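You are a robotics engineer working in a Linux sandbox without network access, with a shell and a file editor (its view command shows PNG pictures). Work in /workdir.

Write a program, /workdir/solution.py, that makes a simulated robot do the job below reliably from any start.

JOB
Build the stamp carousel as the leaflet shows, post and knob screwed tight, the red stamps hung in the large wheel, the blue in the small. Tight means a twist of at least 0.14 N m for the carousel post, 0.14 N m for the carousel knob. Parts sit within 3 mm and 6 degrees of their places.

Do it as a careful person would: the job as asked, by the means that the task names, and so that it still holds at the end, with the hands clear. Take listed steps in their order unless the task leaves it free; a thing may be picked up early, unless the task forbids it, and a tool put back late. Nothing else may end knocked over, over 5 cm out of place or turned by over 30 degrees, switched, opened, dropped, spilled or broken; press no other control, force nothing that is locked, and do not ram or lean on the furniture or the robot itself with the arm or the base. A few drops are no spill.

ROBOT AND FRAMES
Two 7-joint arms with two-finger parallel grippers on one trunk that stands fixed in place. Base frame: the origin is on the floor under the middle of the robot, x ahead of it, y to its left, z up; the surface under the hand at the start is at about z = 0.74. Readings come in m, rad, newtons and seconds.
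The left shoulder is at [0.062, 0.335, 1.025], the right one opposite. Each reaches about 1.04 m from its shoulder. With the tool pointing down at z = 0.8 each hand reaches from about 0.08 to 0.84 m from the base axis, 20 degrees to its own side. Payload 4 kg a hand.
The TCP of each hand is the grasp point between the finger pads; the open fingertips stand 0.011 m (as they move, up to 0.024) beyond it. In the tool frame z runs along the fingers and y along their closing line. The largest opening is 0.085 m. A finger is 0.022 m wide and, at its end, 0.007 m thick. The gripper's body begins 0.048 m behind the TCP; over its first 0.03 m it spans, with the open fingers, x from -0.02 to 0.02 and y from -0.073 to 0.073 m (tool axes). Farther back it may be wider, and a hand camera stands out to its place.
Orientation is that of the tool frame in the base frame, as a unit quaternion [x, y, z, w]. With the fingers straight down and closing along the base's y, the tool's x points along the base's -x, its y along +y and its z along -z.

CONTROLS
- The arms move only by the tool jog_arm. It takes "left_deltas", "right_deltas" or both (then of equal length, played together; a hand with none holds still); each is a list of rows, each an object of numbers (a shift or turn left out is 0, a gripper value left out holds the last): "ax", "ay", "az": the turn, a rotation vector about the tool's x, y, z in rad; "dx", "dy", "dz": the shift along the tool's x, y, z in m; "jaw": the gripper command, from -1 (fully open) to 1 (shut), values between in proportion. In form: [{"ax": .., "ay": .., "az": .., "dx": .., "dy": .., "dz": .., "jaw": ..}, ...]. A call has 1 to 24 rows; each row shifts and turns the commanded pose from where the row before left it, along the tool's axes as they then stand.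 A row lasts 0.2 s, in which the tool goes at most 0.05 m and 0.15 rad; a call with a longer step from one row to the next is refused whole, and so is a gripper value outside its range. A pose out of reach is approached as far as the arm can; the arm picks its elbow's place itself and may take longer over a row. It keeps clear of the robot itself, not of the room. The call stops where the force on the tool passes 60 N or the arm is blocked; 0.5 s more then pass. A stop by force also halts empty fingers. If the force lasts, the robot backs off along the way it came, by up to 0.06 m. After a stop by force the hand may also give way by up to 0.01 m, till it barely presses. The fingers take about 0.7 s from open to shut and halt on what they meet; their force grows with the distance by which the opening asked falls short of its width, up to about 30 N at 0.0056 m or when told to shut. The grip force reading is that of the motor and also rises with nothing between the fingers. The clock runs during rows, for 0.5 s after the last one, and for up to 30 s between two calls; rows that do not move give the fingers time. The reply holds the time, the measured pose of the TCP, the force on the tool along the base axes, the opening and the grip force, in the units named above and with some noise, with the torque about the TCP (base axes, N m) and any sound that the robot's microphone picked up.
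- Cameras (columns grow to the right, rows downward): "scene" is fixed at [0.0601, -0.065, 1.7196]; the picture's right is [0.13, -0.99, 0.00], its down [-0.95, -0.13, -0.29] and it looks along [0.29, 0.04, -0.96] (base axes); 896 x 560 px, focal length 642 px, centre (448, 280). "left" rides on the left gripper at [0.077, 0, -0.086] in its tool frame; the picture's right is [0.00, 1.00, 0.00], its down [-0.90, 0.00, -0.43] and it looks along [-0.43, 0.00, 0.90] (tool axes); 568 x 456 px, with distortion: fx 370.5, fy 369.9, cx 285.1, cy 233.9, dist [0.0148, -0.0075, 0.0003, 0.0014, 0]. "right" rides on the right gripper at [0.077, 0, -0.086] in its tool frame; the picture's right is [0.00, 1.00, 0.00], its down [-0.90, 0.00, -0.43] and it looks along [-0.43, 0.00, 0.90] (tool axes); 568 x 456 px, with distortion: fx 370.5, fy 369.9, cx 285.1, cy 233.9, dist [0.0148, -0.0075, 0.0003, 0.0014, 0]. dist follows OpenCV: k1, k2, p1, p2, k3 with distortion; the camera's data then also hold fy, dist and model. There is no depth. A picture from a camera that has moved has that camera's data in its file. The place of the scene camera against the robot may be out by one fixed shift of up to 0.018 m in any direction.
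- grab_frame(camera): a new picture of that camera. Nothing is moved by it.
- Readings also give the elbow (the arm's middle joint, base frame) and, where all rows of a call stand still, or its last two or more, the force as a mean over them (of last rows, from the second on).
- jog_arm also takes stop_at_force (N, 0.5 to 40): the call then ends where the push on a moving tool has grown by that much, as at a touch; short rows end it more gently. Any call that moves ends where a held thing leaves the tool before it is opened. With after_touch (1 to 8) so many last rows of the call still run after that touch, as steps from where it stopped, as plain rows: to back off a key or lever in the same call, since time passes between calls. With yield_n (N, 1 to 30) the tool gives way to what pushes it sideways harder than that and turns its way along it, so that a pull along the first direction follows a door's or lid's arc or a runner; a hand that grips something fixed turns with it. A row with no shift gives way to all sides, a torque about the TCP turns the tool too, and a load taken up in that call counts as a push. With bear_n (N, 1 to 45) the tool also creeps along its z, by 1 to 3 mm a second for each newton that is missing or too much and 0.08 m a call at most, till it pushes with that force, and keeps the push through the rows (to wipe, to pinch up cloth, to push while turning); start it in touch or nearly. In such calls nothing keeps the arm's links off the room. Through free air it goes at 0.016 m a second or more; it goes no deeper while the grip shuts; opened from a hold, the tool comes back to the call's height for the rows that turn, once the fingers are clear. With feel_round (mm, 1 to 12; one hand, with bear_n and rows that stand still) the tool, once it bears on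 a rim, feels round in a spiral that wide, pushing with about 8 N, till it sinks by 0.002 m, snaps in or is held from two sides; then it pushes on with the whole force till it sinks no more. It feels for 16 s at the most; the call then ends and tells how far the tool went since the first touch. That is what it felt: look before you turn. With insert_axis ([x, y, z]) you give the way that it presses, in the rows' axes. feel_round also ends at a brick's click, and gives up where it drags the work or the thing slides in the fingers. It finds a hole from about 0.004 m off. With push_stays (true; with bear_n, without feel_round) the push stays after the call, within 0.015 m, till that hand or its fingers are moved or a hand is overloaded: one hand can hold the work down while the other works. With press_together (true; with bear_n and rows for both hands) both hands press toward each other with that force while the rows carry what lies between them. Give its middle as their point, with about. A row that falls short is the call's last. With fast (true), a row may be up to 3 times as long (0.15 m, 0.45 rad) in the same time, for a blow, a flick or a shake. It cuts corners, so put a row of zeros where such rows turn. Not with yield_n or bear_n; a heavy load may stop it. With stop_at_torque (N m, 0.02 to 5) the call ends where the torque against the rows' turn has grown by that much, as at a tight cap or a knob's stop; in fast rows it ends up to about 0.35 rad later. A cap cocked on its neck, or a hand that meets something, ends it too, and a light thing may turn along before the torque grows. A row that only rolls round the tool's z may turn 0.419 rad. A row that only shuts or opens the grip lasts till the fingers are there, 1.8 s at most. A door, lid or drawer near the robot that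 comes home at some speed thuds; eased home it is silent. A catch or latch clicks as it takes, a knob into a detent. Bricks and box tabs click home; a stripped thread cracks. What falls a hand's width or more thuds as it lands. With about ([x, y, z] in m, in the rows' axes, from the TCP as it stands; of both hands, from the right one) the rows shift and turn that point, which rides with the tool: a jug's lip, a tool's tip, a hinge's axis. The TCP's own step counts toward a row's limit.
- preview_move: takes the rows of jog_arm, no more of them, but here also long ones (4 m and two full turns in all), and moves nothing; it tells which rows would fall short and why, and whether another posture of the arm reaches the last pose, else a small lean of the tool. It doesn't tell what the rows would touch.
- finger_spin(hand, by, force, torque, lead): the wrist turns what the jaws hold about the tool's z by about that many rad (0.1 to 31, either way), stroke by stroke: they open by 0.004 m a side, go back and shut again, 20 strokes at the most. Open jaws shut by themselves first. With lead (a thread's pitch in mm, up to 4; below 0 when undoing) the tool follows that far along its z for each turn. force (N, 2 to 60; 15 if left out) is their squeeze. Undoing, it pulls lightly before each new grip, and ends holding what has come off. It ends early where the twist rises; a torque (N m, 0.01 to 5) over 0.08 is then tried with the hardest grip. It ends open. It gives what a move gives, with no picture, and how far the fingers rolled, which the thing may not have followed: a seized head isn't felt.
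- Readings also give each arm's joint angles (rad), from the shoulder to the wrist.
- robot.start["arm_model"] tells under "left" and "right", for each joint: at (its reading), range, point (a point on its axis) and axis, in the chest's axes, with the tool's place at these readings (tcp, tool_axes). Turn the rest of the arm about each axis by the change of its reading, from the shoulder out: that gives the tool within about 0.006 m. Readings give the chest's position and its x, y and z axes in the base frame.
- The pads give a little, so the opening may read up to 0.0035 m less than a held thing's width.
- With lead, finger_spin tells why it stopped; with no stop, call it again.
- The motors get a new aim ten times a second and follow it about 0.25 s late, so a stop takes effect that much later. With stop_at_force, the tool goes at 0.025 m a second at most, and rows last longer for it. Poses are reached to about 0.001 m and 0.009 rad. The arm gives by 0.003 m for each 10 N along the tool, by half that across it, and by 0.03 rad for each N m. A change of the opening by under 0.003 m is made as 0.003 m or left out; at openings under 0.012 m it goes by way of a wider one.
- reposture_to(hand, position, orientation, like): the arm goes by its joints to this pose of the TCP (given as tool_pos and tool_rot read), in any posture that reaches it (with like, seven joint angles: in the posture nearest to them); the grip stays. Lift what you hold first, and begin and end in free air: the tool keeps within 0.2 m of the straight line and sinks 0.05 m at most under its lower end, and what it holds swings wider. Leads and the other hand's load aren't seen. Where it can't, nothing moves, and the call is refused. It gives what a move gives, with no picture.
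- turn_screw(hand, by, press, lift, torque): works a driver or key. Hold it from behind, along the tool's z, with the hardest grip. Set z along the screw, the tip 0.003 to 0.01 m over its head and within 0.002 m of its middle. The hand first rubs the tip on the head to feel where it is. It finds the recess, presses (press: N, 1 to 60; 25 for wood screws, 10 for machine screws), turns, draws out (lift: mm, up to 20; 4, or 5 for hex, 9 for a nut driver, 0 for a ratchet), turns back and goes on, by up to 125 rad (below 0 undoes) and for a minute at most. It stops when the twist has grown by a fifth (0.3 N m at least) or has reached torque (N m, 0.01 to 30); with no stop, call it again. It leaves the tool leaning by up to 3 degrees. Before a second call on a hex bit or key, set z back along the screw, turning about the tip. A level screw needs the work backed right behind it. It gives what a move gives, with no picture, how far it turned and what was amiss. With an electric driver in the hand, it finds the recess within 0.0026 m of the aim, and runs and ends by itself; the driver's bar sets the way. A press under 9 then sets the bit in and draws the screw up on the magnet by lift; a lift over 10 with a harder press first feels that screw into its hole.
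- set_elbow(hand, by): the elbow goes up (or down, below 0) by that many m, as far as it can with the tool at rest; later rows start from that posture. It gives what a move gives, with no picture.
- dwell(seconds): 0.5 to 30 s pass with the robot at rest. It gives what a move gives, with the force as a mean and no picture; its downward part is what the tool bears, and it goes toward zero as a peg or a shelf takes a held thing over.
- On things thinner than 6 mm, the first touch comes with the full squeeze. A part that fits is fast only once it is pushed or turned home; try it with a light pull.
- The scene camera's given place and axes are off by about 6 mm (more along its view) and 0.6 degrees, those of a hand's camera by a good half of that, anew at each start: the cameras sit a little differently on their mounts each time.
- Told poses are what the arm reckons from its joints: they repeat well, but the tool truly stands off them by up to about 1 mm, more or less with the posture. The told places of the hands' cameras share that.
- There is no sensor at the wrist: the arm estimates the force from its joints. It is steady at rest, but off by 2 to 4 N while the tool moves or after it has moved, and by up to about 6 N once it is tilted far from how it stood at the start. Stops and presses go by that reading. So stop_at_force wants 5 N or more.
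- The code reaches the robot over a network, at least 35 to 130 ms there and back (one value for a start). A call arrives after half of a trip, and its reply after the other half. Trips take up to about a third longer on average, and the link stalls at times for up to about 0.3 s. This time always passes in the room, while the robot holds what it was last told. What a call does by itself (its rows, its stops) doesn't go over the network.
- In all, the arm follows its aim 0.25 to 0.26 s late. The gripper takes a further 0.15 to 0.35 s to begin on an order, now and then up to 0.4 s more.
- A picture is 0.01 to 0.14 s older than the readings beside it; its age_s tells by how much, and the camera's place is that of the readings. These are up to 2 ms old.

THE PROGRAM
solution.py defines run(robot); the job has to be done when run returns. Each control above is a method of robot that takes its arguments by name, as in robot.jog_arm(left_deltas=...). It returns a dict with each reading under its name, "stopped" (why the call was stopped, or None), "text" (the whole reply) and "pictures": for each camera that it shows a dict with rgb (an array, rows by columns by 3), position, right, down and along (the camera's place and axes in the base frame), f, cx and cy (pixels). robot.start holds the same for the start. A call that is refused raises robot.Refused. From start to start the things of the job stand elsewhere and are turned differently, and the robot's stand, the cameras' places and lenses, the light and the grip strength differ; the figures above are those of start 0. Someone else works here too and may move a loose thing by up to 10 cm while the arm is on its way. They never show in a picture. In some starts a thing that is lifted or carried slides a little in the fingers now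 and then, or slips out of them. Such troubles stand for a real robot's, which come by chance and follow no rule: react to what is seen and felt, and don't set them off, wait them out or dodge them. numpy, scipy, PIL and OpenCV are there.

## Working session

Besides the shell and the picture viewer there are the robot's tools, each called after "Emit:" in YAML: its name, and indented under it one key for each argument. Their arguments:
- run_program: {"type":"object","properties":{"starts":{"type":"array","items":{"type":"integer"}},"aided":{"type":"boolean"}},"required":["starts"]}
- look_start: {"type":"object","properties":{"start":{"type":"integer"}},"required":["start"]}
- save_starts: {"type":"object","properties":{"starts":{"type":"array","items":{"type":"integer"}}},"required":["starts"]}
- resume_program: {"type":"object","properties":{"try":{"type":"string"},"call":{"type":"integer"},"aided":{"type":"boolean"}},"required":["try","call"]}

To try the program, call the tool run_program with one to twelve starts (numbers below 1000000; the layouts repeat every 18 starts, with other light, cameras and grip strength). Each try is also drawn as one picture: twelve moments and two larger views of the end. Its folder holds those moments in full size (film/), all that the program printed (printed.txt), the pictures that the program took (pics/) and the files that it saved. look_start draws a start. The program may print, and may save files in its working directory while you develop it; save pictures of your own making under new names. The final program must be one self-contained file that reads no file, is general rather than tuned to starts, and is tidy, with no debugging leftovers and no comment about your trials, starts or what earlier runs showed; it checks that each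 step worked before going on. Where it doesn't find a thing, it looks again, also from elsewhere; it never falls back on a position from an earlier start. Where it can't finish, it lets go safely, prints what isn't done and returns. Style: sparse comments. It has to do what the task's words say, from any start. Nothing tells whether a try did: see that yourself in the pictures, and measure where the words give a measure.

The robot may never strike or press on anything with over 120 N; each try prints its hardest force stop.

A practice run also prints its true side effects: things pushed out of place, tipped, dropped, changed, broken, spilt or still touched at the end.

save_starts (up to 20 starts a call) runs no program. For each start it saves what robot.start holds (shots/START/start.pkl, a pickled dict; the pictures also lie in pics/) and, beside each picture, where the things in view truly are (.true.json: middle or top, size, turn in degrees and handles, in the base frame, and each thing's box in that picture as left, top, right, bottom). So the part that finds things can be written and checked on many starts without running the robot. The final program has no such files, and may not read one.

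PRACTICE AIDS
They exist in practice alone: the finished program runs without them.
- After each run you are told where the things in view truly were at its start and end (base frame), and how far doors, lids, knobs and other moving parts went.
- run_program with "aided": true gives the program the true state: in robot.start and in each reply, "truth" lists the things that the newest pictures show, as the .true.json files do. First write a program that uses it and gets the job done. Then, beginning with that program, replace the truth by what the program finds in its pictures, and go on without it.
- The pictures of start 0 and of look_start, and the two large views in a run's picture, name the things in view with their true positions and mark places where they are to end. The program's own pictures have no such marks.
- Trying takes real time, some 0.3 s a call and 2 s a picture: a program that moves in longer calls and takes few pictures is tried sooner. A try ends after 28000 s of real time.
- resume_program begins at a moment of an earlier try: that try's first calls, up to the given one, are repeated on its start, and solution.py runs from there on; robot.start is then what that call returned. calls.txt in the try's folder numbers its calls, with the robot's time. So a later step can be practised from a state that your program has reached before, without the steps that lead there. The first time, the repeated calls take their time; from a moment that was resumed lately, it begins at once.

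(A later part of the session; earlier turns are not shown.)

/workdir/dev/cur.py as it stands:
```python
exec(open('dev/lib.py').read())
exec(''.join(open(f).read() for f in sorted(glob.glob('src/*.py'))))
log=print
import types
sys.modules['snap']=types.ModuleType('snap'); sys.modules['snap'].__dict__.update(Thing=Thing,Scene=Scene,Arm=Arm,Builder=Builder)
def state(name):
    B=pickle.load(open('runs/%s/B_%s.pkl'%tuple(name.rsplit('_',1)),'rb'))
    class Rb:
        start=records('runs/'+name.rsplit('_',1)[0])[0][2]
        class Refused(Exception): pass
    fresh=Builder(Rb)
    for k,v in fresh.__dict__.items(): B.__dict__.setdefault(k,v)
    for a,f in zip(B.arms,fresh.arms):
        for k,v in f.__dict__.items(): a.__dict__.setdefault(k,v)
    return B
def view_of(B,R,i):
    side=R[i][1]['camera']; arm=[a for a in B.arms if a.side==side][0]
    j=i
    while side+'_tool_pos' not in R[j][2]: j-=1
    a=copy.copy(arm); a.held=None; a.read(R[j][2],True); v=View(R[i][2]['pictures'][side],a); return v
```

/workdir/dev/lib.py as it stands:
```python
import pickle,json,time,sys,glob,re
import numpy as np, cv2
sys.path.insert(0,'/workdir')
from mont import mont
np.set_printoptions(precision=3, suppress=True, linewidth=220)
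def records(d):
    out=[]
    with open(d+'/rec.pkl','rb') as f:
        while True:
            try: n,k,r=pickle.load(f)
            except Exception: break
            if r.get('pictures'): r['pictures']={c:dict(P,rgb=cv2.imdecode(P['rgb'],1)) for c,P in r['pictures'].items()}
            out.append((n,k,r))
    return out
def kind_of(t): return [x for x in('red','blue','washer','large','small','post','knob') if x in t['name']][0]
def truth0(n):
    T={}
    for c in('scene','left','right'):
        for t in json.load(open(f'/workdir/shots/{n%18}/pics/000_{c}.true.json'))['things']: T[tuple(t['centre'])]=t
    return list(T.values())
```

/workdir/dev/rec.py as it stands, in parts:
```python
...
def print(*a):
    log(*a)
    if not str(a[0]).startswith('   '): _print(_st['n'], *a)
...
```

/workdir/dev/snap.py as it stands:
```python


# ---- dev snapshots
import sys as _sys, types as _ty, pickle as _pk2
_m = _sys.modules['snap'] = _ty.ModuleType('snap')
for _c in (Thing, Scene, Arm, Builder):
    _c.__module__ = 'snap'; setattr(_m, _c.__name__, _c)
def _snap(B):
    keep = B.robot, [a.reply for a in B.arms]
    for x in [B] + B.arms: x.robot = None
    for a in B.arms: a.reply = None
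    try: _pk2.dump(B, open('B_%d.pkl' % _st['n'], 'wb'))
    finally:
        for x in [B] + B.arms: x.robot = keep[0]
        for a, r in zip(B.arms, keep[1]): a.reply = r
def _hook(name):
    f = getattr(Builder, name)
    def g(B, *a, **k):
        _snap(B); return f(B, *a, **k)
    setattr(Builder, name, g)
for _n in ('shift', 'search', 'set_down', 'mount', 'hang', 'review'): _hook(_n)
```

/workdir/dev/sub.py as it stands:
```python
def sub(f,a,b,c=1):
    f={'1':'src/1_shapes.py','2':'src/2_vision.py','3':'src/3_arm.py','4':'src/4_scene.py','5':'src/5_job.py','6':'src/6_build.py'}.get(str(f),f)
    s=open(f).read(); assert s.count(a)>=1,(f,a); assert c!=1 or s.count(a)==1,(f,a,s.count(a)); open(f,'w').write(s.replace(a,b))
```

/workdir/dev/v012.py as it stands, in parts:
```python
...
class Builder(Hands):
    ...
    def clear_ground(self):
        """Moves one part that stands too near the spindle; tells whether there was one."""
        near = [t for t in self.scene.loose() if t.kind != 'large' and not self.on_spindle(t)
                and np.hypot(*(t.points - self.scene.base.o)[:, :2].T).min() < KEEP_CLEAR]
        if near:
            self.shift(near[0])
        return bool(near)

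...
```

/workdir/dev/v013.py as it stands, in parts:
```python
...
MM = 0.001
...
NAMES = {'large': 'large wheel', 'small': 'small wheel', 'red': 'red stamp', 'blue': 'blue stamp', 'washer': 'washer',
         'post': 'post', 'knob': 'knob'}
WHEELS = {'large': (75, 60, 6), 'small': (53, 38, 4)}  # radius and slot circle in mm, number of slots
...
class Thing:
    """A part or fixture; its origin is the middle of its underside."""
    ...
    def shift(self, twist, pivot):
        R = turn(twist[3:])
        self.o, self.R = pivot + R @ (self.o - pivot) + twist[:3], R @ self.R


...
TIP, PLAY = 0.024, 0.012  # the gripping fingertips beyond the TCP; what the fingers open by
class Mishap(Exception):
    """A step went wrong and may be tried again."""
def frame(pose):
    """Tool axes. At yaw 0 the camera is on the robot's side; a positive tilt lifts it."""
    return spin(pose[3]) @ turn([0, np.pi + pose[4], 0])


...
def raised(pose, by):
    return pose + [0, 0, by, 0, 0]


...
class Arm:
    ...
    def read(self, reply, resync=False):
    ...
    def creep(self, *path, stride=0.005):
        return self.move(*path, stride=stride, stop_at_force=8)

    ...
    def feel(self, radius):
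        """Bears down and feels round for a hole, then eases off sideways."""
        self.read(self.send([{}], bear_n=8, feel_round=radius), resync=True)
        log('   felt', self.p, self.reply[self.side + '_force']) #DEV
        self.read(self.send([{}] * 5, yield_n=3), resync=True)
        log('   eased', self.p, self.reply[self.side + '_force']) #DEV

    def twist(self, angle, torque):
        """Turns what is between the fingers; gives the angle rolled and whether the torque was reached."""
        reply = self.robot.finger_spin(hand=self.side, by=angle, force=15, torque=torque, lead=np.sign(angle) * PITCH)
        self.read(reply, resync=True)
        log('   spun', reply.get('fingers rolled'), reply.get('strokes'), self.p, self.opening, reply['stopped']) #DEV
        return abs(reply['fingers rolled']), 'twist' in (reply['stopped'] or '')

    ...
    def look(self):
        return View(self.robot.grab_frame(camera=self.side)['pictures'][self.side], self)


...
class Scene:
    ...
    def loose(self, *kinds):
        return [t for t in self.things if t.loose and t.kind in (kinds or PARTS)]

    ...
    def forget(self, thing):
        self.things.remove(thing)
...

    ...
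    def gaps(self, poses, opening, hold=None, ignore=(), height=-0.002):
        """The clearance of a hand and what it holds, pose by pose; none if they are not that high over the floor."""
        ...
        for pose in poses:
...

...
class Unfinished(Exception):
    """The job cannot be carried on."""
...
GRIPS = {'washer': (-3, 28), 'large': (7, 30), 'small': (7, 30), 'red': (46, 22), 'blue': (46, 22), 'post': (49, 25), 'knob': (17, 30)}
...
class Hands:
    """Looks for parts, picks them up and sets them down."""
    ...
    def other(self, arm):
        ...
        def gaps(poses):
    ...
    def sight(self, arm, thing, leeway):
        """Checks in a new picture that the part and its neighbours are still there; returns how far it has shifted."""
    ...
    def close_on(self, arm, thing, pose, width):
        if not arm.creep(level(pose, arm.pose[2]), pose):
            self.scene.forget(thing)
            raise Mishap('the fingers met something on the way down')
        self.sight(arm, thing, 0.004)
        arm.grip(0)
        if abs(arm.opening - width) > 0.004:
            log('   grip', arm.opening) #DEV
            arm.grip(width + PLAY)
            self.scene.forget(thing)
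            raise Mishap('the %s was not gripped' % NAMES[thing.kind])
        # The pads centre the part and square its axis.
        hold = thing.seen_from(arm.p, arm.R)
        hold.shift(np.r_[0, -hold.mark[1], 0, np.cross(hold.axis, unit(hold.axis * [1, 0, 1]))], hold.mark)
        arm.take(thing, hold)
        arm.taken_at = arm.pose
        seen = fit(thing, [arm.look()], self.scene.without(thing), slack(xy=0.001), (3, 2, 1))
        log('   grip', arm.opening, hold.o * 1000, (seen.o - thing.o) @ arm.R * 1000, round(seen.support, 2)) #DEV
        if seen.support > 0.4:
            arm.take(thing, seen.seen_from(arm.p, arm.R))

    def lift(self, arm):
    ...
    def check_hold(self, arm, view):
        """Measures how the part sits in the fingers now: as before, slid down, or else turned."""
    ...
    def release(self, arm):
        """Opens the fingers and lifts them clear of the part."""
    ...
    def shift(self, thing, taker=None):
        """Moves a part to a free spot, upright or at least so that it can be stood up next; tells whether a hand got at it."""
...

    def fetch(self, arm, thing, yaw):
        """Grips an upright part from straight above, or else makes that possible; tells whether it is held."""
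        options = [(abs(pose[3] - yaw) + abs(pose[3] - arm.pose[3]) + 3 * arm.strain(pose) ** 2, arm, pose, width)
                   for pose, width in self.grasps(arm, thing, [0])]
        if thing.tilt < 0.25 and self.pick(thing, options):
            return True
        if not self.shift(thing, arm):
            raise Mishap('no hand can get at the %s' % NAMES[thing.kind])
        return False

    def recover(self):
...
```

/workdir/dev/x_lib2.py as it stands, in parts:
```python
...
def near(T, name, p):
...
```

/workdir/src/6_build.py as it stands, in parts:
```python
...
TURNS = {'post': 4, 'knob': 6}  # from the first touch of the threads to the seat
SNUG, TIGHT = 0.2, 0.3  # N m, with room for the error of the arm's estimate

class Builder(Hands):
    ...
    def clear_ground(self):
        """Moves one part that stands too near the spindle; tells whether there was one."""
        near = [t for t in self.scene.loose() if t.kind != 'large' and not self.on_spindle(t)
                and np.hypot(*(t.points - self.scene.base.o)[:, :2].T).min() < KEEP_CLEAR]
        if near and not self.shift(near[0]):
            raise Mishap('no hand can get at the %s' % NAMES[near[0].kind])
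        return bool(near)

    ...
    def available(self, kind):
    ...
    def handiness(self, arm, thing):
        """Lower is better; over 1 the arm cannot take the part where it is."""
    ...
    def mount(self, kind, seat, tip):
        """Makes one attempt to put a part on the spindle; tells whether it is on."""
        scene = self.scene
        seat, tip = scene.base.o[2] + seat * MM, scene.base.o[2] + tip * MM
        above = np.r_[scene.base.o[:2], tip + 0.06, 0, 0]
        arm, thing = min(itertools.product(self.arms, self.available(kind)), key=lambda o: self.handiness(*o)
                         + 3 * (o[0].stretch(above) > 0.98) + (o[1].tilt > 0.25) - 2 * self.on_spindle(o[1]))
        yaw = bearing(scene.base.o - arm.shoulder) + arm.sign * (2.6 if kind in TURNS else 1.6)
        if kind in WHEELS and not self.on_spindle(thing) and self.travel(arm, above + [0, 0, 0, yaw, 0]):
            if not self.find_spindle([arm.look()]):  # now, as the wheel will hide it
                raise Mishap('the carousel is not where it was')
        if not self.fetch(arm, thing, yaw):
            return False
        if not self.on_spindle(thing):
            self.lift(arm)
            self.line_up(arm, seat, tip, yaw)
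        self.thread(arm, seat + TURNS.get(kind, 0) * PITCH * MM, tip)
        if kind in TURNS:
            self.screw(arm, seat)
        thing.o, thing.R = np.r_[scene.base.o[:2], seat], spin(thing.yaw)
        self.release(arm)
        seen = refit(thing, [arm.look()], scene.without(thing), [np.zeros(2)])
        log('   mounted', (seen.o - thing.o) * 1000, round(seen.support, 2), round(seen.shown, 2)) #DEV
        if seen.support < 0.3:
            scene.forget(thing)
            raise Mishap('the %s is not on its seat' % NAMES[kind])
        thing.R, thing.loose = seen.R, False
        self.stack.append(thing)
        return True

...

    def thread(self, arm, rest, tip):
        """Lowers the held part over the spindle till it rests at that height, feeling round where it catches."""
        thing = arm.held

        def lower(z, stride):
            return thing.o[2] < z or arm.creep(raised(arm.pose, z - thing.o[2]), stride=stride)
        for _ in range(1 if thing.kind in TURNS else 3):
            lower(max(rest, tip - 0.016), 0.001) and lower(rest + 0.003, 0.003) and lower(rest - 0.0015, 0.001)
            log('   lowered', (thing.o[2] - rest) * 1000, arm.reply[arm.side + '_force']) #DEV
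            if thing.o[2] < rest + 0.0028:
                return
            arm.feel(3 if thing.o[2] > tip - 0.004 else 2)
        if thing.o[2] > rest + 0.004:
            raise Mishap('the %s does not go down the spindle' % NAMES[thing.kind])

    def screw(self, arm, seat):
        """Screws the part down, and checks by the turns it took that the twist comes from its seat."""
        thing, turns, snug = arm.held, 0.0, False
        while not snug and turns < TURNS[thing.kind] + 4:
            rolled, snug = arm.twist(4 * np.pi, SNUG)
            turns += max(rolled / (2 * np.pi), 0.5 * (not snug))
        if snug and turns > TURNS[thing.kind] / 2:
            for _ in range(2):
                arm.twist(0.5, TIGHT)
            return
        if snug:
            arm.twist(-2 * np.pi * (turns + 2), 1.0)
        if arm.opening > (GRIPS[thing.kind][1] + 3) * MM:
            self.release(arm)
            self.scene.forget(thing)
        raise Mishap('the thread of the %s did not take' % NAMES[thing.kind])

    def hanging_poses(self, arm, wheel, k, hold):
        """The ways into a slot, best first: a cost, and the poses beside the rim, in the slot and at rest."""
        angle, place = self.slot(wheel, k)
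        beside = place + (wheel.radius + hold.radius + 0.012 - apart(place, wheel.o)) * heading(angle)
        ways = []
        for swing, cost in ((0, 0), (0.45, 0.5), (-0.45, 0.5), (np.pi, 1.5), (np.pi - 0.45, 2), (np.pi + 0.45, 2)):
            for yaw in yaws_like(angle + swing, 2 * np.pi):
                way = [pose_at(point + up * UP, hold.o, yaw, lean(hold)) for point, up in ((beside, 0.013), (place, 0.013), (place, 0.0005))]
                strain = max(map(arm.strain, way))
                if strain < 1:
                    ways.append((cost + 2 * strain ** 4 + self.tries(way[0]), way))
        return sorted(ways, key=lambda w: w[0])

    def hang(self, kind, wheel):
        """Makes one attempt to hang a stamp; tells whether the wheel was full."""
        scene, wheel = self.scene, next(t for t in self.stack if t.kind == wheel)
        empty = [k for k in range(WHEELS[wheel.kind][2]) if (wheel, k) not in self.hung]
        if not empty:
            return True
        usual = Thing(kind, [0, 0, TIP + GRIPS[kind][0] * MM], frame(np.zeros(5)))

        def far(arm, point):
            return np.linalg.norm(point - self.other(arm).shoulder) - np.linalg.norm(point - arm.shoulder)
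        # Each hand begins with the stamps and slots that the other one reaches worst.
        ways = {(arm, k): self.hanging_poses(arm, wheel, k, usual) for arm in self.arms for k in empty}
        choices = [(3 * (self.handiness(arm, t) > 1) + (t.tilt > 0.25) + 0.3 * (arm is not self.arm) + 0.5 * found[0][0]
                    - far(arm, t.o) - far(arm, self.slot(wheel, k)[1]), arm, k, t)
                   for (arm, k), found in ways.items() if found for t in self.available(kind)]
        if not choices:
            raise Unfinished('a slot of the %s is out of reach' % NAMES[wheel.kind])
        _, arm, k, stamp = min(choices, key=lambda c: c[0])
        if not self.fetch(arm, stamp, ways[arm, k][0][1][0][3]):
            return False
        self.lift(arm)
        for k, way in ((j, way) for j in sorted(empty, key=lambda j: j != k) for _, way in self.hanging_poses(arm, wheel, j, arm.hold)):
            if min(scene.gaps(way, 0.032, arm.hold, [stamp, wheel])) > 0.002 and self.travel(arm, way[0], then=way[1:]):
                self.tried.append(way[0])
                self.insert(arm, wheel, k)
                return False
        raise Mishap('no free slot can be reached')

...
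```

```bash
cd /workdir && python - <<'E'
exec(open('dev/sub.py').read())
sub(3,'''    def twist(self, angle, torque):''','''    def twist(self, angle, torque, force=15):''')
sub(3,'''by=angle, force=15, torque''','''by=angle, force=force, torque''')
sub(5,'''        self.sight(arm, thing, 0.004)''','''        self.sight(arm, thing, 0.004 if thing.tilt < 0.25 else 0.007)''')
sub(6,'''SNUG, TIGHT = 0.2, 0.3  # N m, with room for the error of the arm's estimate''',
'''SNUG, TIGHT = 0.2, (0.3, 0.24, 0.18)  # N m, with room for the error of the arm's estimate; less only where the fingers slip''')
s=open('src/6_build.py').read()
i=s.index('    def thread('); j=s.index('    def hanging_poses(')
s=s[:i]+'''    def thread(self, arm, rest, tip):
        """Lowers the held part over the spindle till it rests at that height, feeling round where it catches."""
        thing = arm.held
        leeway = 0.003 if thing.kind in TURNS else 0.012  # a loose fit slides down the rest by itself

        def lower(z, stride):
            return thing.o[2] < z or arm.creep(raised(arm.pose, z - thing.o[2]), stride=stride)
        for _ in range(3):
            lower(max(rest, tip - 0.016), 0.001) and lower(rest + 0.003, 0.003) and lower(rest - 0.0015, 0.001)
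            if thing.o[2] > rest + leeway and thing.kind in TURNS:
                self.check_hold(arm, arm.look())
            log('   lowered', (thing.o[2] - rest) * 1000, arm.reply[arm.side + '_force']) #DEV
            if thing.o[2] > rest + leeway:
                arm.feel(3 if thing.o[2] > tip - 0.004 else 2)
            if thing.o[2] < rest + 0.003 or (thing.o[2] < rest + leeway and not lower(rest, 0.002)):
                return
        raise Mishap('the %s does not go down the spindle' % NAMES[thing.kind])

    def screw(self, arm):
        """Screws the part down, and checks by the turns it took that the twist comes from its seat."""
        thing, turns = arm.held, 0.0
        needed = TURNS[thing.kind]
        while turns < needed + 3:
            rolled, snug = arm.twist(4 * np.pi, SNUG)
            turns += max(rolled / (2 * np.pi), 0.25)
            if snug and turns < needed / 2:
                arm.twist(-2 * np.pi * (turns + 2), 1.0)
                break
            if (snug or turns > needed + 1) and any(arm.twist(0.5, torque, force=60)[1] for torque in TIGHT):
                return
        if arm.opening > (GRIPS[thing.kind][1] + 3) * MM:
            self.release(arm)
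            self.scene.forget(thing)
        raise Mishap('the thread of the %s did not take' % NAMES[thing.kind])

'''+s[j:]
i=s.index('    def hang(self'); j=s.index('        self.lift(arm)\n        for k, way')
s=s[:i]+'''    def in_the_way(self, poses, hold):
        things = self.scene.things
        return [t for t in self.scene.loose() if min(self.scene.gaps(poses, 0.032, hold, [o for o in things if o is not t])) < 0.005]

    def hang(self, kind, wheel):
        """Makes one attempt to hang a stamp; tells whether the wheel was full."""
        scene, wheel = self.scene, next(t for t in self.stack if t.kind == wheel)
        empty = [k for k in range(WHEELS[wheel.kind][2]) if (wheel, k) not in self.hung]
        if not empty:
            return True
        usual, stamps, choices = Thing(kind, [0, 0, TIP + GRIPS[kind][0] * MM], frame(np.zeros(5))), self.available(kind), []

        def far(arm, point):
            return np.linalg.norm(point - self.other(arm).shoulder) - np.linalg.norm(point - arm.shoulder)
        for arm, k in itertools.product(self.arms, empty):
            for cost, way in self.hanging_poses(arm, wheel, k, usual):
                obstacles = self.in_the_way(way, usual)
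                for stamp in stamps:
                    others = [t for t in obstacles if t is not stamp]
                    trouble = 3 * (self.handiness(arm, stamp) > 1) + (stamp.tilt > 0.25) + 2 * len(others) + 0.5 * cost
                    # Each hand begins with the stamps and slots that the other one reaches worst.
                    order = 0.3 * (arm is not self.arm) - far(arm, stamp.o) - far(arm, way[1][:3])
                    choices.append((trouble + order, arm, k, way[0][3], stamp, others))
        if not choices:
            raise Unfinished('a slot of the %s is out of reach' % NAMES[wheel.kind])
        _, arm, k, yaw, stamp, others = min(choices, key=lambda c: c[0])
        if others:
            self.move_aside(others[0])
        if others or not self.fetch(arm, stamp, yaw):
            return False
'''+s[j:]
open('src/6_build.py','w').write(s)
sub(6,'self.screw(arm, seat)','self.screw(arm)')
sub(6,'''        if near and not self.shift(near[0]):
            raise Mishap('no hand can get at the %s' % NAMES[near[0].kind])
''','''        if near:
            self.move_aside(near[0])
''')
sub(5,'''        if not self.shift(thing, arm):
            raise Mishap('no hand can get at the %s' % NAMES[thing.kind])
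        return False
''','''        self.move_aside(thing, arm)
        return False
''')
sub(5,'''    def fetch(self''','''    def move_aside(self, thing, taker=None):
        if not self.shift(thing, taker):
            raise Mishap('no hand can get at the %s' % NAMES[thing.kind])

    def fetch(self''')
sub(6,'hold.radius + 0.012 - apart','hold.radius + 0.01 - apart')
E
ls runs/013_start25/*.pkl | tr '\n' ' '; cat > /tmp/t.py <<'E'
exec(open('dev/cur.py').read())
B=state('013_start25_185')
Hands.move_aside=lambda B,t,taker=None: print('aside',t.kind,t.o)
Hands.fetch=lambda B,a,t,yaw: print('fetch',a.side,t.kind,t.o,yaw)
t=time.time(); B.hang('red','large'); print(time.time()-t)
for n in (101,168): B=state('013_start25_%d'%n); t=time.time(); B.hang('red','large'); print(time.time()-t)
E
python /tmp/t.py
```

```text
runs/013_start25/B_101.pkl runs/013_start25/B_118.pkl runs/013_start25/B_134.pkl runs/013_start25/B_151.pkl runs/013_start25/B_168.pkl runs/013_start25/B_185.pkl runs/013_start25/B_194.pkl runs/013_start25/B_202.pkl runs/013_start25/B_220.pkl runs/013_start25/B_229.pkl runs/013_start25/B_237.pkl runs/013_start25/B_255.pkl runs/013_start25/B_264.pkl runs/013_start25/B_272.pkl runs/013_start25/B_290.pkl runs/013_start25/B_299.pkl runs/013_start25/B_307.pkl runs/013_start25/B_325.pkl runs/013_start25/B_334.pkl runs/013_start25/B_342.pkl runs/013_start25/B_360.pkl runs/013_start25/B_369.pkl runs/013_start25/B_377.pkl runs/013_start25/B_395.pkl runs/013_start25/B_40.pkl runs/013_start25/B_404.pkl runs/013_start25/B_412.pkl runs/013_start25/B_430.pkl runs/013_start25/B_439.pkl runs/013_start25/B_447.pkl runs/013_start25/B_465.pkl runs/013_start25/B_474.pkl runs/013_start25/B_48.pkl runs/013_start25/B_482.pkl runs/013_start25/B_500.pkl runs/013_start25/B_509.pkl runs/013_start25/B_517.pkl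 runs/013_start25/B_535.pkl runs/013_start25/B_544.pkl runs/013_start25/B_552.pkl runs/013_start25/B_56.pkl runs/013_start25/B_570.pkl runs/013_start25/B_579.pkl runs/013_start25/B_587.pkl runs/013_start25/B_605.pkl runs/013_start25/B_615.pkl runs/013_start25/B_75.pkl runs/013_start25/rec.pkl aside blue [0.367 0.052 0.749]
0.3319282531738281
fetch left red [0.341 0.444 0.74 ] 1.6011998628756068
2.14935564994812
fetch left red [0.349 0.133 0.749] 2.6227510854024114
0.6909265518188477
```

```bash
cd /workdir && ls && cat build.sh && wc -l src/* && cat src/1_shapes.py src/2_vision.py
```

```text
__pycache__
build.sh
crop.py
dev
mont.py
pics
runs
shots
solution.py
src
start0
t1.py
t2.py
t3.py
t4.py
view
#!/bin/bash
cd /workdir
if [ "$1" = final ]; then cat src/*.py | grep -v '#DEV' > solution.py; else cat src/*.py dev/snap.py "$@" dev/rec.py > solution.py; fi
python -m py_compile solution.py && wc -l solution.py
  190 src/1_shapes.py
  245 src/2_vision.py
  168 src/3_arm.py
  159 src/4_scene.py
  410 src/5_job.py
  311 src/6_build.py
 1483 total
"""Builds the stamp carousel: washer, large wheel, red stamps, post, washer, small wheel, blue stamps, knob.

The parts are found by fitting their outlines to the hand cameras' pictures, which also
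calibrates the cameras. A pose of a hand is (x, y, z, yaw, tilt); its fingers always close level.
"""
import contextlib
import copy
import functools
import itertools

import cv2
import numpy as np
from scipy.ndimage import gaussian_filter1d
from scipy.spatial.transform import Rotation

log = lambda *a: None #DEV
MM = 0.001
UP = np.array([0.0, 0.0, 1.0])
TABLE = 0.74
MAT_HALF, MAT_THICKNESS, MAT_FROM_BASE = np.array([0.15, 0.30]), 0.009, np.array([-0.02, 0.0, 0.0])
LEAFLET_WIDTH, LEAFLET_TOP, LEAFLET_LEAN = 0.42, 0.28, np.radians(26)
PEG_HEIGHT = 0.008
PITCH = 1.25  # of the threads, in mm a turn


def stamp_shape(tint, foot):
    return [(tint, [(11, 44), (11, 56), (7, 62)]), ('plain', [(4.5, 17), (4.5, 44)]),
            ('plain', [(foot - 1, 0), (foot, 2.5), (foot, 13), (4.5, 17)])]


# Convex pieces of revolution: a tint and a profile of (radius, height) in mm. The first is the one looked for.
SHAPES = {
    'red': stamp_shape('red', 14),
    'blue': stamp_shape('blue', 12),
    'washer': [('brass', [(14, 0), (14, 5)])],
    'knob': [('dark', [(10, 16), (15, 19), (15, 29), (9, 33)]), ('brass', [(8, 0), (8, 16)])],
    'post': [('brass', [(12.5, 50), (12.5, 65)]), ('steel', [(8, 0), (8, 50)]), ('steel', [(8, 65), (8, 76)]),
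             ('steel', [(5, 76), (5, 103), (4, 114)])],
    'large': [('light', [(75, 0), (75, 6.5)]), ('steel', [(15, 5), (15, 22)])],
    'small': [('light', [(53, 0), (53, 6.5)]), ('steel', [(15, 5), (15, 22)])],
    'base': [('dark', [(55, 0), (55, 10), (9, 26)]), ('steel', [(9, 26), (9, 80)]),
             ('steel', [(5, 80), (5, 108), (4, 120)])],
    'peg': [('plain', [(10, 0), (10, 8)]), ('plain', [(4, 8), (4, 20)])],
    'cup': [('plain', [(16, 0), (16, 14)])],
    'mat': [],
}
PARTS = {'large': 1, 'small': 1, 'red': 6, 'blue': 4, 'washer': 2, 'post': 1, 'knob': 1}
NAMES = {'large': 'large wheel', 'small': 'small wheel', 'red': 'red stamp', 'blue': 'blue stamp', 'washer': 'washer',
         'post': 'post', 'knob': 'knob'}
WHEELS = {'large': (75, 60, 6), 'small': (53, 38, 4)}  # radius and slot circle in mm, number of slots
LYING = {'red': (93, 75, 60), 'blue': (91, 75, 60), 'knob': (71, 95, 118, 150, 180), 'post': (85,)}  # degrees of tilt
# How each material differs from its surroundings, in the logarithms of red, green and blue.
TINTS = {'red': (1, -1, 0), 'blue': (-1, 0, 1), 'brass': (0.5, 0.5, -1), 'mat': (-1, 0, 1),
         'light': (0.3, 0.3, 0.4), 'dark': (-0.4, -0.35, -0.25), 'plain': (0, 0, 0), 'steel': (0, 0, 0)}
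TRUST = {'plain': 0.6, 'steel': 0.15}


def turn(vector):
    return Rotation.from_rotvec(vector).as_matrix()


def spin(angle):
    return turn(angle * UP)


def heading(angle):
    return np.array([np.cos(angle), np.sin(angle), 0.0])


def bearing(v):
    return np.arctan2(v[1], v[0])


def unit(v):
    return v / (np.linalg.norm(v, axis=-1, keepdims=True) + 1e-12)


def wrap(angle, period=2 * np.pi):
    return (angle + period / 2) % period - period / 2


def apart(a, b):
    return np.hypot(a[0] - b[0], a[1] - b[1])


def arc(radius, z, angles):
    """Points in metres and outward normals, side by side."""
    c, s, one = np.cos(angles), np.sin(angles), np.ones(len(angles))
    return np.c_[radius * MM * c, radius * MM * s, z * MM * one, c, s, 0 * one]


def circle(count):
    return np.arange(count) * 2 * np.pi / count


def wheel_edges(radius, pitch, slots):
    side = np.linspace(pitch + 2, radius - 6, 3)
    sector = np.vstack([arc(radius, 6.5, np.linspace(10 / radius, 2 * np.pi / slots - 10 / radius, 16)),
                        arc(5.5, 5, np.linspace(np.pi / 2, 3 * np.pi / 2, 7)) * [1, 1, 1, -1, -1, 1] + [pitch * MM, 0, 0, 0, 0, 0],
                        [(x * MM, k * 5.5 * MM, 5 * MM, 0, -k, 0) for x in side for k in (-1, 1)]])
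    rim = np.vstack([(sector.reshape(-1, 3) @ spin(a).T).reshape(-1, 6) for a in circle(slots)])
    return [('light', rim), ('dark', arc(5.5, 22, circle(16)))]


def mat_edges():
    x, y = MAT_HALF
    return [('mat', np.array([(k * x, v, 0, k, 0, 0) for k in (-1, 1) for v in np.arange(0.01 - y, y, 0.01)]
                             + [(u, k * y, 0, 0, k, 0) for k in (-1, 1) for u in np.arange(0.01 - x, x, 0.01)]))]


EDGES = {'mat': mat_edges(), **{kind: wheel_edges(*size) for kind, size in WHEELS.items()}}
HULLS = {kind: [np.vstack([arc(r, z, circle(int(32 + r)))[:, :3] for r, z in profile]) for _, profile in pieces]
         for kind, pieces in SHAPES.items()}
CYLINDERS = {kind: MM * np.array([(max(p)[0], p[0][1], p[-1][1]) for _, p in pieces]).reshape(-1, 3)
             for kind, pieces in SHAPES.items()}
MARKS = {kind: MM * np.mean([z for r, z in pieces[0][1] if r == max(pieces[0][1])[0]]) if pieces else 0.0
         for kind, pieces in SHAPES.items()}


class Thing:
    """A part or fixture; its origin is the middle of its underside."""

    def __init__(self, kind, o, R=None):
        self.kind, self.o, self.R = kind, np.array(o, float), np.eye(3) if R is None else R
        self.loose = kind in PARTS

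    def place(self, points):
        return points @ self.R.T + self.o

    def at(self, height):
        return self.o + height * self.axis

    @property
    def axis(self):
        return self.R[:, 2]

    @property
    def tilt(self):
        return np.arccos(np.clip(self.R[2, 2], -1, 1))

    @property
    def yaw(self):
        return bearing(self.R[:, 0])

    @property
    def mark(self):
        return self.at(MARKS[self.kind])

    @property
    def points(self):
        return self.place(np.vstack(HULLS[self.kind]))

    @property
    def bottom(self):
        return self.points[:, 2].min()

    @property
    def top(self):
        return self.points[:, 2].max()

    @property
    def radius(self):
        return CYLINDERS[self.kind][:, 0].max()

    def seen_from(self, p, R):
        return Thing(self.kind, (self.o - p) @ R, R.T @ self.R)

    def shift(self, twist, pivot):
        R = turn(twist[3:])
        self.o, self.R = pivot + R @ (self.o - pivot) + twist[:3], R @ self.R


def solids(things):
    """The things as cylinders: origins, axes, and (radius, bottom, top)."""
    counts = [len(CYLINDERS[t.kind]) for t in things]
    return (np.repeat(np.reshape([t.o for t in things], (-1, 3)), counts, 0),
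            np.repeat(np.reshape([t.axis for t in things], (-1, 3)), counts, 0),
            np.vstack([np.zeros((0, 3))] + [CYLINDERS[t.kind] for t in things]))


def tip_depth(opening):
    return MM * (np.sqrt(57.1 ** 2 - (opening / 2 / MM - 5.6) ** 2) - 32.8)


def finger_boxes(opening):
    """(x0, x1, y0, y1, z0, z1) in the tool frame, in metres."""
    h, t = opening / 2 / MM, tip_depth(opening) / MM
    half = np.array([(-11, 11, h, h + 7, t - 38, t), (-11, 11, h, h + 14, t - 38, t - 7),
                     (-19, 19, h - 2, h + 32, t - 58, t - 36), (-20, 20, 0, max(h + 35, 69), -70, t - 56)])
    return MM * np.vstack([half, half * [1, 1, -1, -1, 1, 1]])


# ---------------------------------------------------------------- pictures

class View:
    """A hand camera's picture. Its pose comes from the tool's, which is told more exactly, and from the calibrated mount."""

    def __init__(self, picture, arm):
        self.rgb = picture['rgb']
        self.arm, self.tool, self.opening = arm, (arm.p, arm.R), arm.opening
        self.f = np.array([picture['f'], picture.get('fy', picture['f'])])
        self.centre = np.array([picture['cx'], picture['cy']]) - 0.5
        self.dist = np.array(picture.get('dist', np.zeros(5)), float)
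        self.nudge = np.zeros(6)
        self.update()

    def update(self):
        twist, (p, R), (place, axes) = self.arm.eye + self.nudge, self.tool, self.arm.mount
        self.C, self.R = p + R @ (place + twist[:3] @ axes), turn(twist[3:]).T @ axes @ R.T
        covered = np.zeros(self.rgb.shape[:2], np.uint8)
        for box in finger_boxes(self.opening):
            corners = np.array(list(itertools.product(*box.reshape(3, 2)))) @ R.T + p
            cv2.fillConvexPoly(covered, cv2.convexHull(self.project(corners).astype(np.int32)), 1)
        covered[[0, -1]] = covered[:, [0, -1]] = 1
        self.clear = cv2.dilate(covered, np.ones((11, 11))) == 0

    def project(self, points):
        c = (points - self.C) @ self.R.T
        x, y = (c[..., :2] / np.maximum(c[..., 2:], 0.01)).T
        k1, k2, p1, p2, k3 = self.dist
        r = np.minimum(x * x + y * y, 2.0)
        gain = 1 + r * (k1 + r * (k2 + r * k3))
        bent = [x * gain + 2 * p1 * x * y + p2 * (r + 2 * x * x), y * gain + p1 * (r + 2 * y * y) + 2 * p2 * x * y]
        return np.stack(bent, -1) * self.f + self.centre

    def sees(self, points):
        u, v = np.clip(self.project(points), 0, np.array(self.clear.shape[::-1]) - 1).astype(int).T
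        return self.clear[v, u] & ((points - self.C) @ self.R[2] > 0.03)

    def plan(self, tint, z, corner, size, cell):
        """One tint as seen on the level plane z, rows along x and columns along y, and where it is seen."""
        K = np.array([[self.f[0], 0, self.centre[0]], [0, self.f[1], self.centre[1]], [0, 0, 1]])
        H = K @ self.R @ np.c_[[0, cell, 0], [cell, 0, 0], np.r_[corner, z] - self.C]
        shape = tuple(int(s / cell) for s in size[::-1])
        layers = np.dstack([np.log(self.rgb + np.float32(12)) @ np.float32(TINTS[tint]), self.clear.astype(np.float32)])
        flat = cv2.warpPerspective(layers, H, shape, flags=cv2.INTER_LINEAR | cv2.WARP_INVERSE_MAP, borderMode=cv2.BORDER_REPLICATE)
        ahead = H[2, 0] * np.arange(shape[0]) + H[2, 1] * np.arange(shape[1])[:, None] + H[2, 2] > 0.03
        return flat[..., 0], (flat[..., 1] > 0.99) & ahead


def outline(view, thing):
    """Yields stretches of the outline: points, their outward normals in the picture, tint, piece."""
    for piece, hull in enumerate(HULLS[thing.kind]):
        if piece == 0 and thing.kind in WHEELS:
            continue
        points = thing.place(hull)
        uv = view.project(points)
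        order = cv2.convexHull(uv.astype(np.float32), returnPoints=False)[:, 0]
        order = np.r_[order, order[0]]
        steps = np.diff(uv[order], axis=0)
        run = np.r_[0, np.cumsum(np.hypot(*steps.T))]
        marks = np.linspace(0, run[-1], int(np.clip(run[-1] / 3, 8, 120)), endpoint=False)
        side = np.minimum(np.searchsorted(run, marks, 'right'), len(steps)) - 1
        yield (np.stack([np.interp(marks, run, c) for c in points[order].T], 1), unit(steps[side, ::-1] * [1, -1]),
               SHAPES[thing.kind][piece][0], piece)
    for piece, (tint, edge) in enumerate(EDGES.get(thing.kind, [])):
        points, normals = thing.place(edge[:, :3]), edge[:, 3:] @ thing.R.T
        far = (tint == 'dark') | ((unit(view.C - points) * normals).sum(1) < 0.03)
        points, normals = points[far], normals[far]
        along = view.project(points + 1e-4 * np.cross(thing.axis, normals)) - view.project(points)
        yield points, unit(along[:, ::-1] * [-1, 1]), tint, piece


def hidden(points, camera, origins, axes, sizes, margin):
    """For each point and cylinder, whether the cylinder stands between the point and the camera."""
    start, way = points[:, None] - origins, (camera - points)[:, None]
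    height, climb = (start * axes).sum(2), (way * axes).sum(2) + 1e-12
    start, way = start - height[..., None] * axes, way - climb[..., None] * axes
    ends = (sizes[:, 1] - margin / 2 - height) / climb, (sizes[:, 2] + margin / 2 - height) / climb
    near, far = np.maximum(np.minimum(*ends), 0), np.minimum(np.maximum(*ends), 1)
    closest = np.clip(-(start * way).sum(2) / ((way * way).sum(2) + 1e-12), near, far)
    return (near < far) & (np.linalg.norm(start + closest[..., None] * way, axis=2) < sizes[:, 0] + margin)


def find_edges(view, uv, normals, tints, reach):
    """Searches along the normals; gives each edge's offset in pixels and its strength from 0 to 1."""
    steps = np.arange(-reach - 4, reach + 4.01, 0.5)
    profile = 0.0
    for side in (-1, 0, 1):
        grid = ((uv + side * normals[:, ::-1] * [1, -1])[:, None] + steps[:, None] * normals[:, None]).astype(np.float32)
        profile = profile + cv2.remap(view.rgb, grid, None, cv2.INTER_LINEAR, borderMode=cv2.BORDER_REPLICATE) / 3
    fall = -gaussian_filter1d(np.log(profile + 12), 2, axis=1, order=1)
    score = np.where(tints.any(1)[:, None], (fall * tints[:, None]).sum(2), 0.6 * np.linalg.norm(fall, axis=2))
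    rows = np.arange(len(uv))
    best = np.argmax(score * np.exp(-0.5 * (steps / reach) ** 2) * (abs(steps) <= reach), 1)
    slope = gaussian_filter1d(profile, 2, axis=1, order=1)
    slope = (slope * unit(slope[rows, best])[:, None]).sum(2)
    window = np.clip(best[:, None] + np.arange(-3, 4), 1, len(steps) - 2)
    peak = window[rows, np.argmax(slope[rows[:, None], window], 1)]
    a, b, c = (slope[rows, peak + k] for k in (-1, 0, 1))
    offset = steps[peak] + 0.25 * np.clip((a - c) / np.minimum(a - 2 * b + c, -1e-6), -1, 1)
    return offset, np.clip((score[rows, best] - 0.008) / 0.02, 0, 1) * (b >= a) * (b >= c)


class Match:
    """The edges found within reach (mm) of a thing's outline in one view."""

    def __init__(self, view, thing, others, reach):
        self.view, self.shown = view, 0.0
        if thing.kind != 'mat' and not 0.03 < (thing.mark - view.C) @ view.R[2] < 0.6:
            return
        stretches = list(outline(view, thing))
        points, normals = (np.vstack([s[k] for s in stretches]) for k in (0, 1))
        counts = [len(s[0]) for s in stretches]
        piece = np.repeat([s[3] for s in stretches], counts)
        keep = view.sees(points) & (np.linalg.norm(points - view.C, axis=1) < 0.6)
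        if keep.sum() < 8:
            return
        own = hidden(points, view.C, *solids([thing]), 0.7 * MM) & (piece[:, None] != np.arange(len(SHAPES[thing.kind])))
        keep &= ~(own[:, 1:] if thing.kind in WHEELS else own).any(1)
        keep[keep] = ~hidden(points[keep], view.C, *others, 2 * MM).any(1)
        if keep.sum() < 8:
            return
        self.shown = keep[piece == 0].mean()
        self.points, self.normals, self.piece = points[keep], normals[keep], piece[keep]
        self.trust = np.repeat([TRUST.get(s[2], 1.0) for s in stretches], counts)[keep]
        tints = np.repeat([TINTS[s[2]] for s in stretches], counts, 0)[keep]
        self.reach = max(2, round(reach * MM * view.f[0] / np.linalg.norm(self.points - view.C, axis=1).mean()))
        self.offset, self.strength = find_edges(view, view.project(self.points), self.normals, tints, self.reach)

    def gradient(self, pivot):
        """How the outline moves along its normals, in pixels, for a twist of the thing about the pivot."""
        c = (self.points - self.view.C) @ self.view.R.T
        n = self.normals * self.view.f
        g = (np.c_[n, -(n * c[:, :2]).sum(1) / c[:, 2]] / c[:, 2:]) @ self.view.R
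        return np.c_[g, np.cross(self.points - pivot, g)]


def match(thing, views, others, reach):
    return [m for m in (Match(view, thing, others, reach) for view in views) if m.shown > 0]


def support(matches):
    """The share of the outline that lies on edges."""
    hits = sum(m.trust @ (m.strength * np.exp(-(m.offset / m.reach) ** 2)) for m in matches)
    return hits / (sum(m.trust.sum() for m in matches) + 10)


def solve(J, matches, so_far):
    """A robust step for unknowns of unit prior spread."""
    offset = np.concatenate([m.offset for m in matches])
    weight = np.concatenate([m.strength * m.trust for m in matches])
    reach = np.concatenate([np.full(len(m.offset), m.reach) for m in matches])
    step = np.zeros(len(so_far))
    for share in (1, 0.65, 0.45, 0.3):
        w = weight / (1 + ((offset - J @ step) / (share * reach)) ** 2) ** 2
        step = np.linalg.solve((J.T * w) @ J + np.eye(len(step)), J.T @ (w * offset) - so_far)
    return step


def slack(xy=0.0, z=0.0, tilt=0.0, yaw=0.0):
    return np.diag([xy, xy, z, tilt, tilt, yaw])


TIPPED = slack(xy=0.005, z=0.003, tilt=0.15, yaw=0.15)


def standing(kind):
    return slack(xy=0.005, yaw=0.1 * (kind in EDGES))


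def fit(thing, views, others, freedom, reaches, pivot=None):
    """A copy of the thing moved onto the edges, with its support and the share of it that is in view."""
    thing, so_far = copy.copy(thing), np.zeros(freedom.shape[1])
    pivot = thing.mark if pivot is None else pivot
    for reach in reaches:
        matches = match(thing, views, others, reach)
        if matches:
            step = solve(np.vstack([m.gradient(pivot) for m in matches]) @ freedom, matches, so_far)
            so_far += step
            thing.shift(freedom @ step, pivot)
    matches = match(thing, views, others, 1.2)
    thing.support, thing.shown = support(matches), sum(m.shown for m in matches)
    return thing


def refit(thing, views, others, shifts=()):
    """Like fit, for a part that rests as before; it also tries from the given shifts and, for a wheel, turned."""
    turns = np.arange(-4, 4) * np.pi / 4 / WHEELS[thing.kind][2] if thing.kind in WHEELS else [0]
    freedom = slack(xy=0.002, yaw=0.08 * (thing.kind in WHEELS or thing.tilt > 0.25))
    best = fit(thing, views, others, freedom, (3, 2, 1.2))
    for shift, angle in itertools.product(shifts, turns):
        if best.support > 0.62:
            break
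        start = copy.copy(thing)
        start.shift(np.r_[shift[:2], 0, 0, 0, angle], thing.mark)
        best = max(best, fit(start, views, others, freedom, (5, 3, 1.2)), key=lambda t: t.support)
    return best


def nearest_views(views, point, count):
    return sorted(views, key=lambda v: np.linalg.norm(v.C - point) + (not v.sees(point[None])[0]))[:count]


def calibrate(arm, views, things, reaches):
    """Adjusts the arm's camera and the things' places together."""
    spread = np.r_[np.repeat([0.004, 0.008], 3), np.tile(np.repeat([0.0003, 0.0006], 3), len(views)),
                   np.concatenate([np.diag(standing(t.kind)) for t in things])]
    first = 6 + 6 * len(views)
    so_far = np.r_[arm.eye, np.concatenate([v.nudge for v in views]), np.zeros(6 * len(things))] / (spread + 1e-12)
    for reach in reaches:
        rows, matches = [], []
        for i, thing in enumerate(things):
            for m in match(thing, views, solids([t for t in things if t is not thing]), reach):
                J, k = np.zeros((len(m.points), len(spread))), 6 + 6 * views.index(m.view)
                J[:, first + 6 * i:first + 6 * i + 6] = m.gradient(thing.o)
                J[:, :6] = J[:, k:k + 6] = -(m.gradient(m.view.C).reshape(-1, 3) @ m.view.R.T).reshape(-1, 6)
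                rows.append(J * spread)
                matches.append(m)
        step = solve(np.vstack(rows), matches, so_far)
        so_far += step
        step = step * spread
        arm.eye = arm.eye + step[:6]
        for view, nudge in zip(views, step[6:first].reshape(-1, 6)):
            view.nudge += nudge
            view.update()
        for thing, twist in zip(things, step[first:].reshape(-1, 6)):
            thing.shift(twist, thing.o)


def round_spots(view, kind, ground):
    """Discs of the kind's tint and size in the picture: (score, point)."""
    tint, radius, z = SHAPES[kind][0][0], CYLINDERS[kind][0, 0], ground + MARKS[kind]
    cell, corner = max(radius / 18, 0.0016), view.C[:2] - 0.42
    flat, seen = view.plan(tint, z, corner, (0.84, 0.84), cell)
    gx, gy = np.gradient(cv2.GaussianBlur(flat, None, 1.4))
    gain = seen / np.sqrt(gx ** 2 + gy ** 2 + np.float32(0.04) ** 2)
    n = int(radius / cell) + 4
    x, y = np.mgrid[-n:n + 1, -n:n + 1]
    r = np.hypot(x, y) + 1e-6
    ring = np.exp(-0.5 * (r - radius / cell - 0.4) ** 2)
    ring /= ring.sum()
    score = -cv2.filter2D(gx * gain, -1, ring * x / r) - cv2.filter2D(gy * gain, -1, ring * y / r)
    peaks = np.argwhere((score > 0.3) & (score == cv2.dilate(score, np.ones((n, n)))))
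    return [(score[i, j], np.r_[corner + cell * np.array([i, j]), z]) for i, j in peaks]
```

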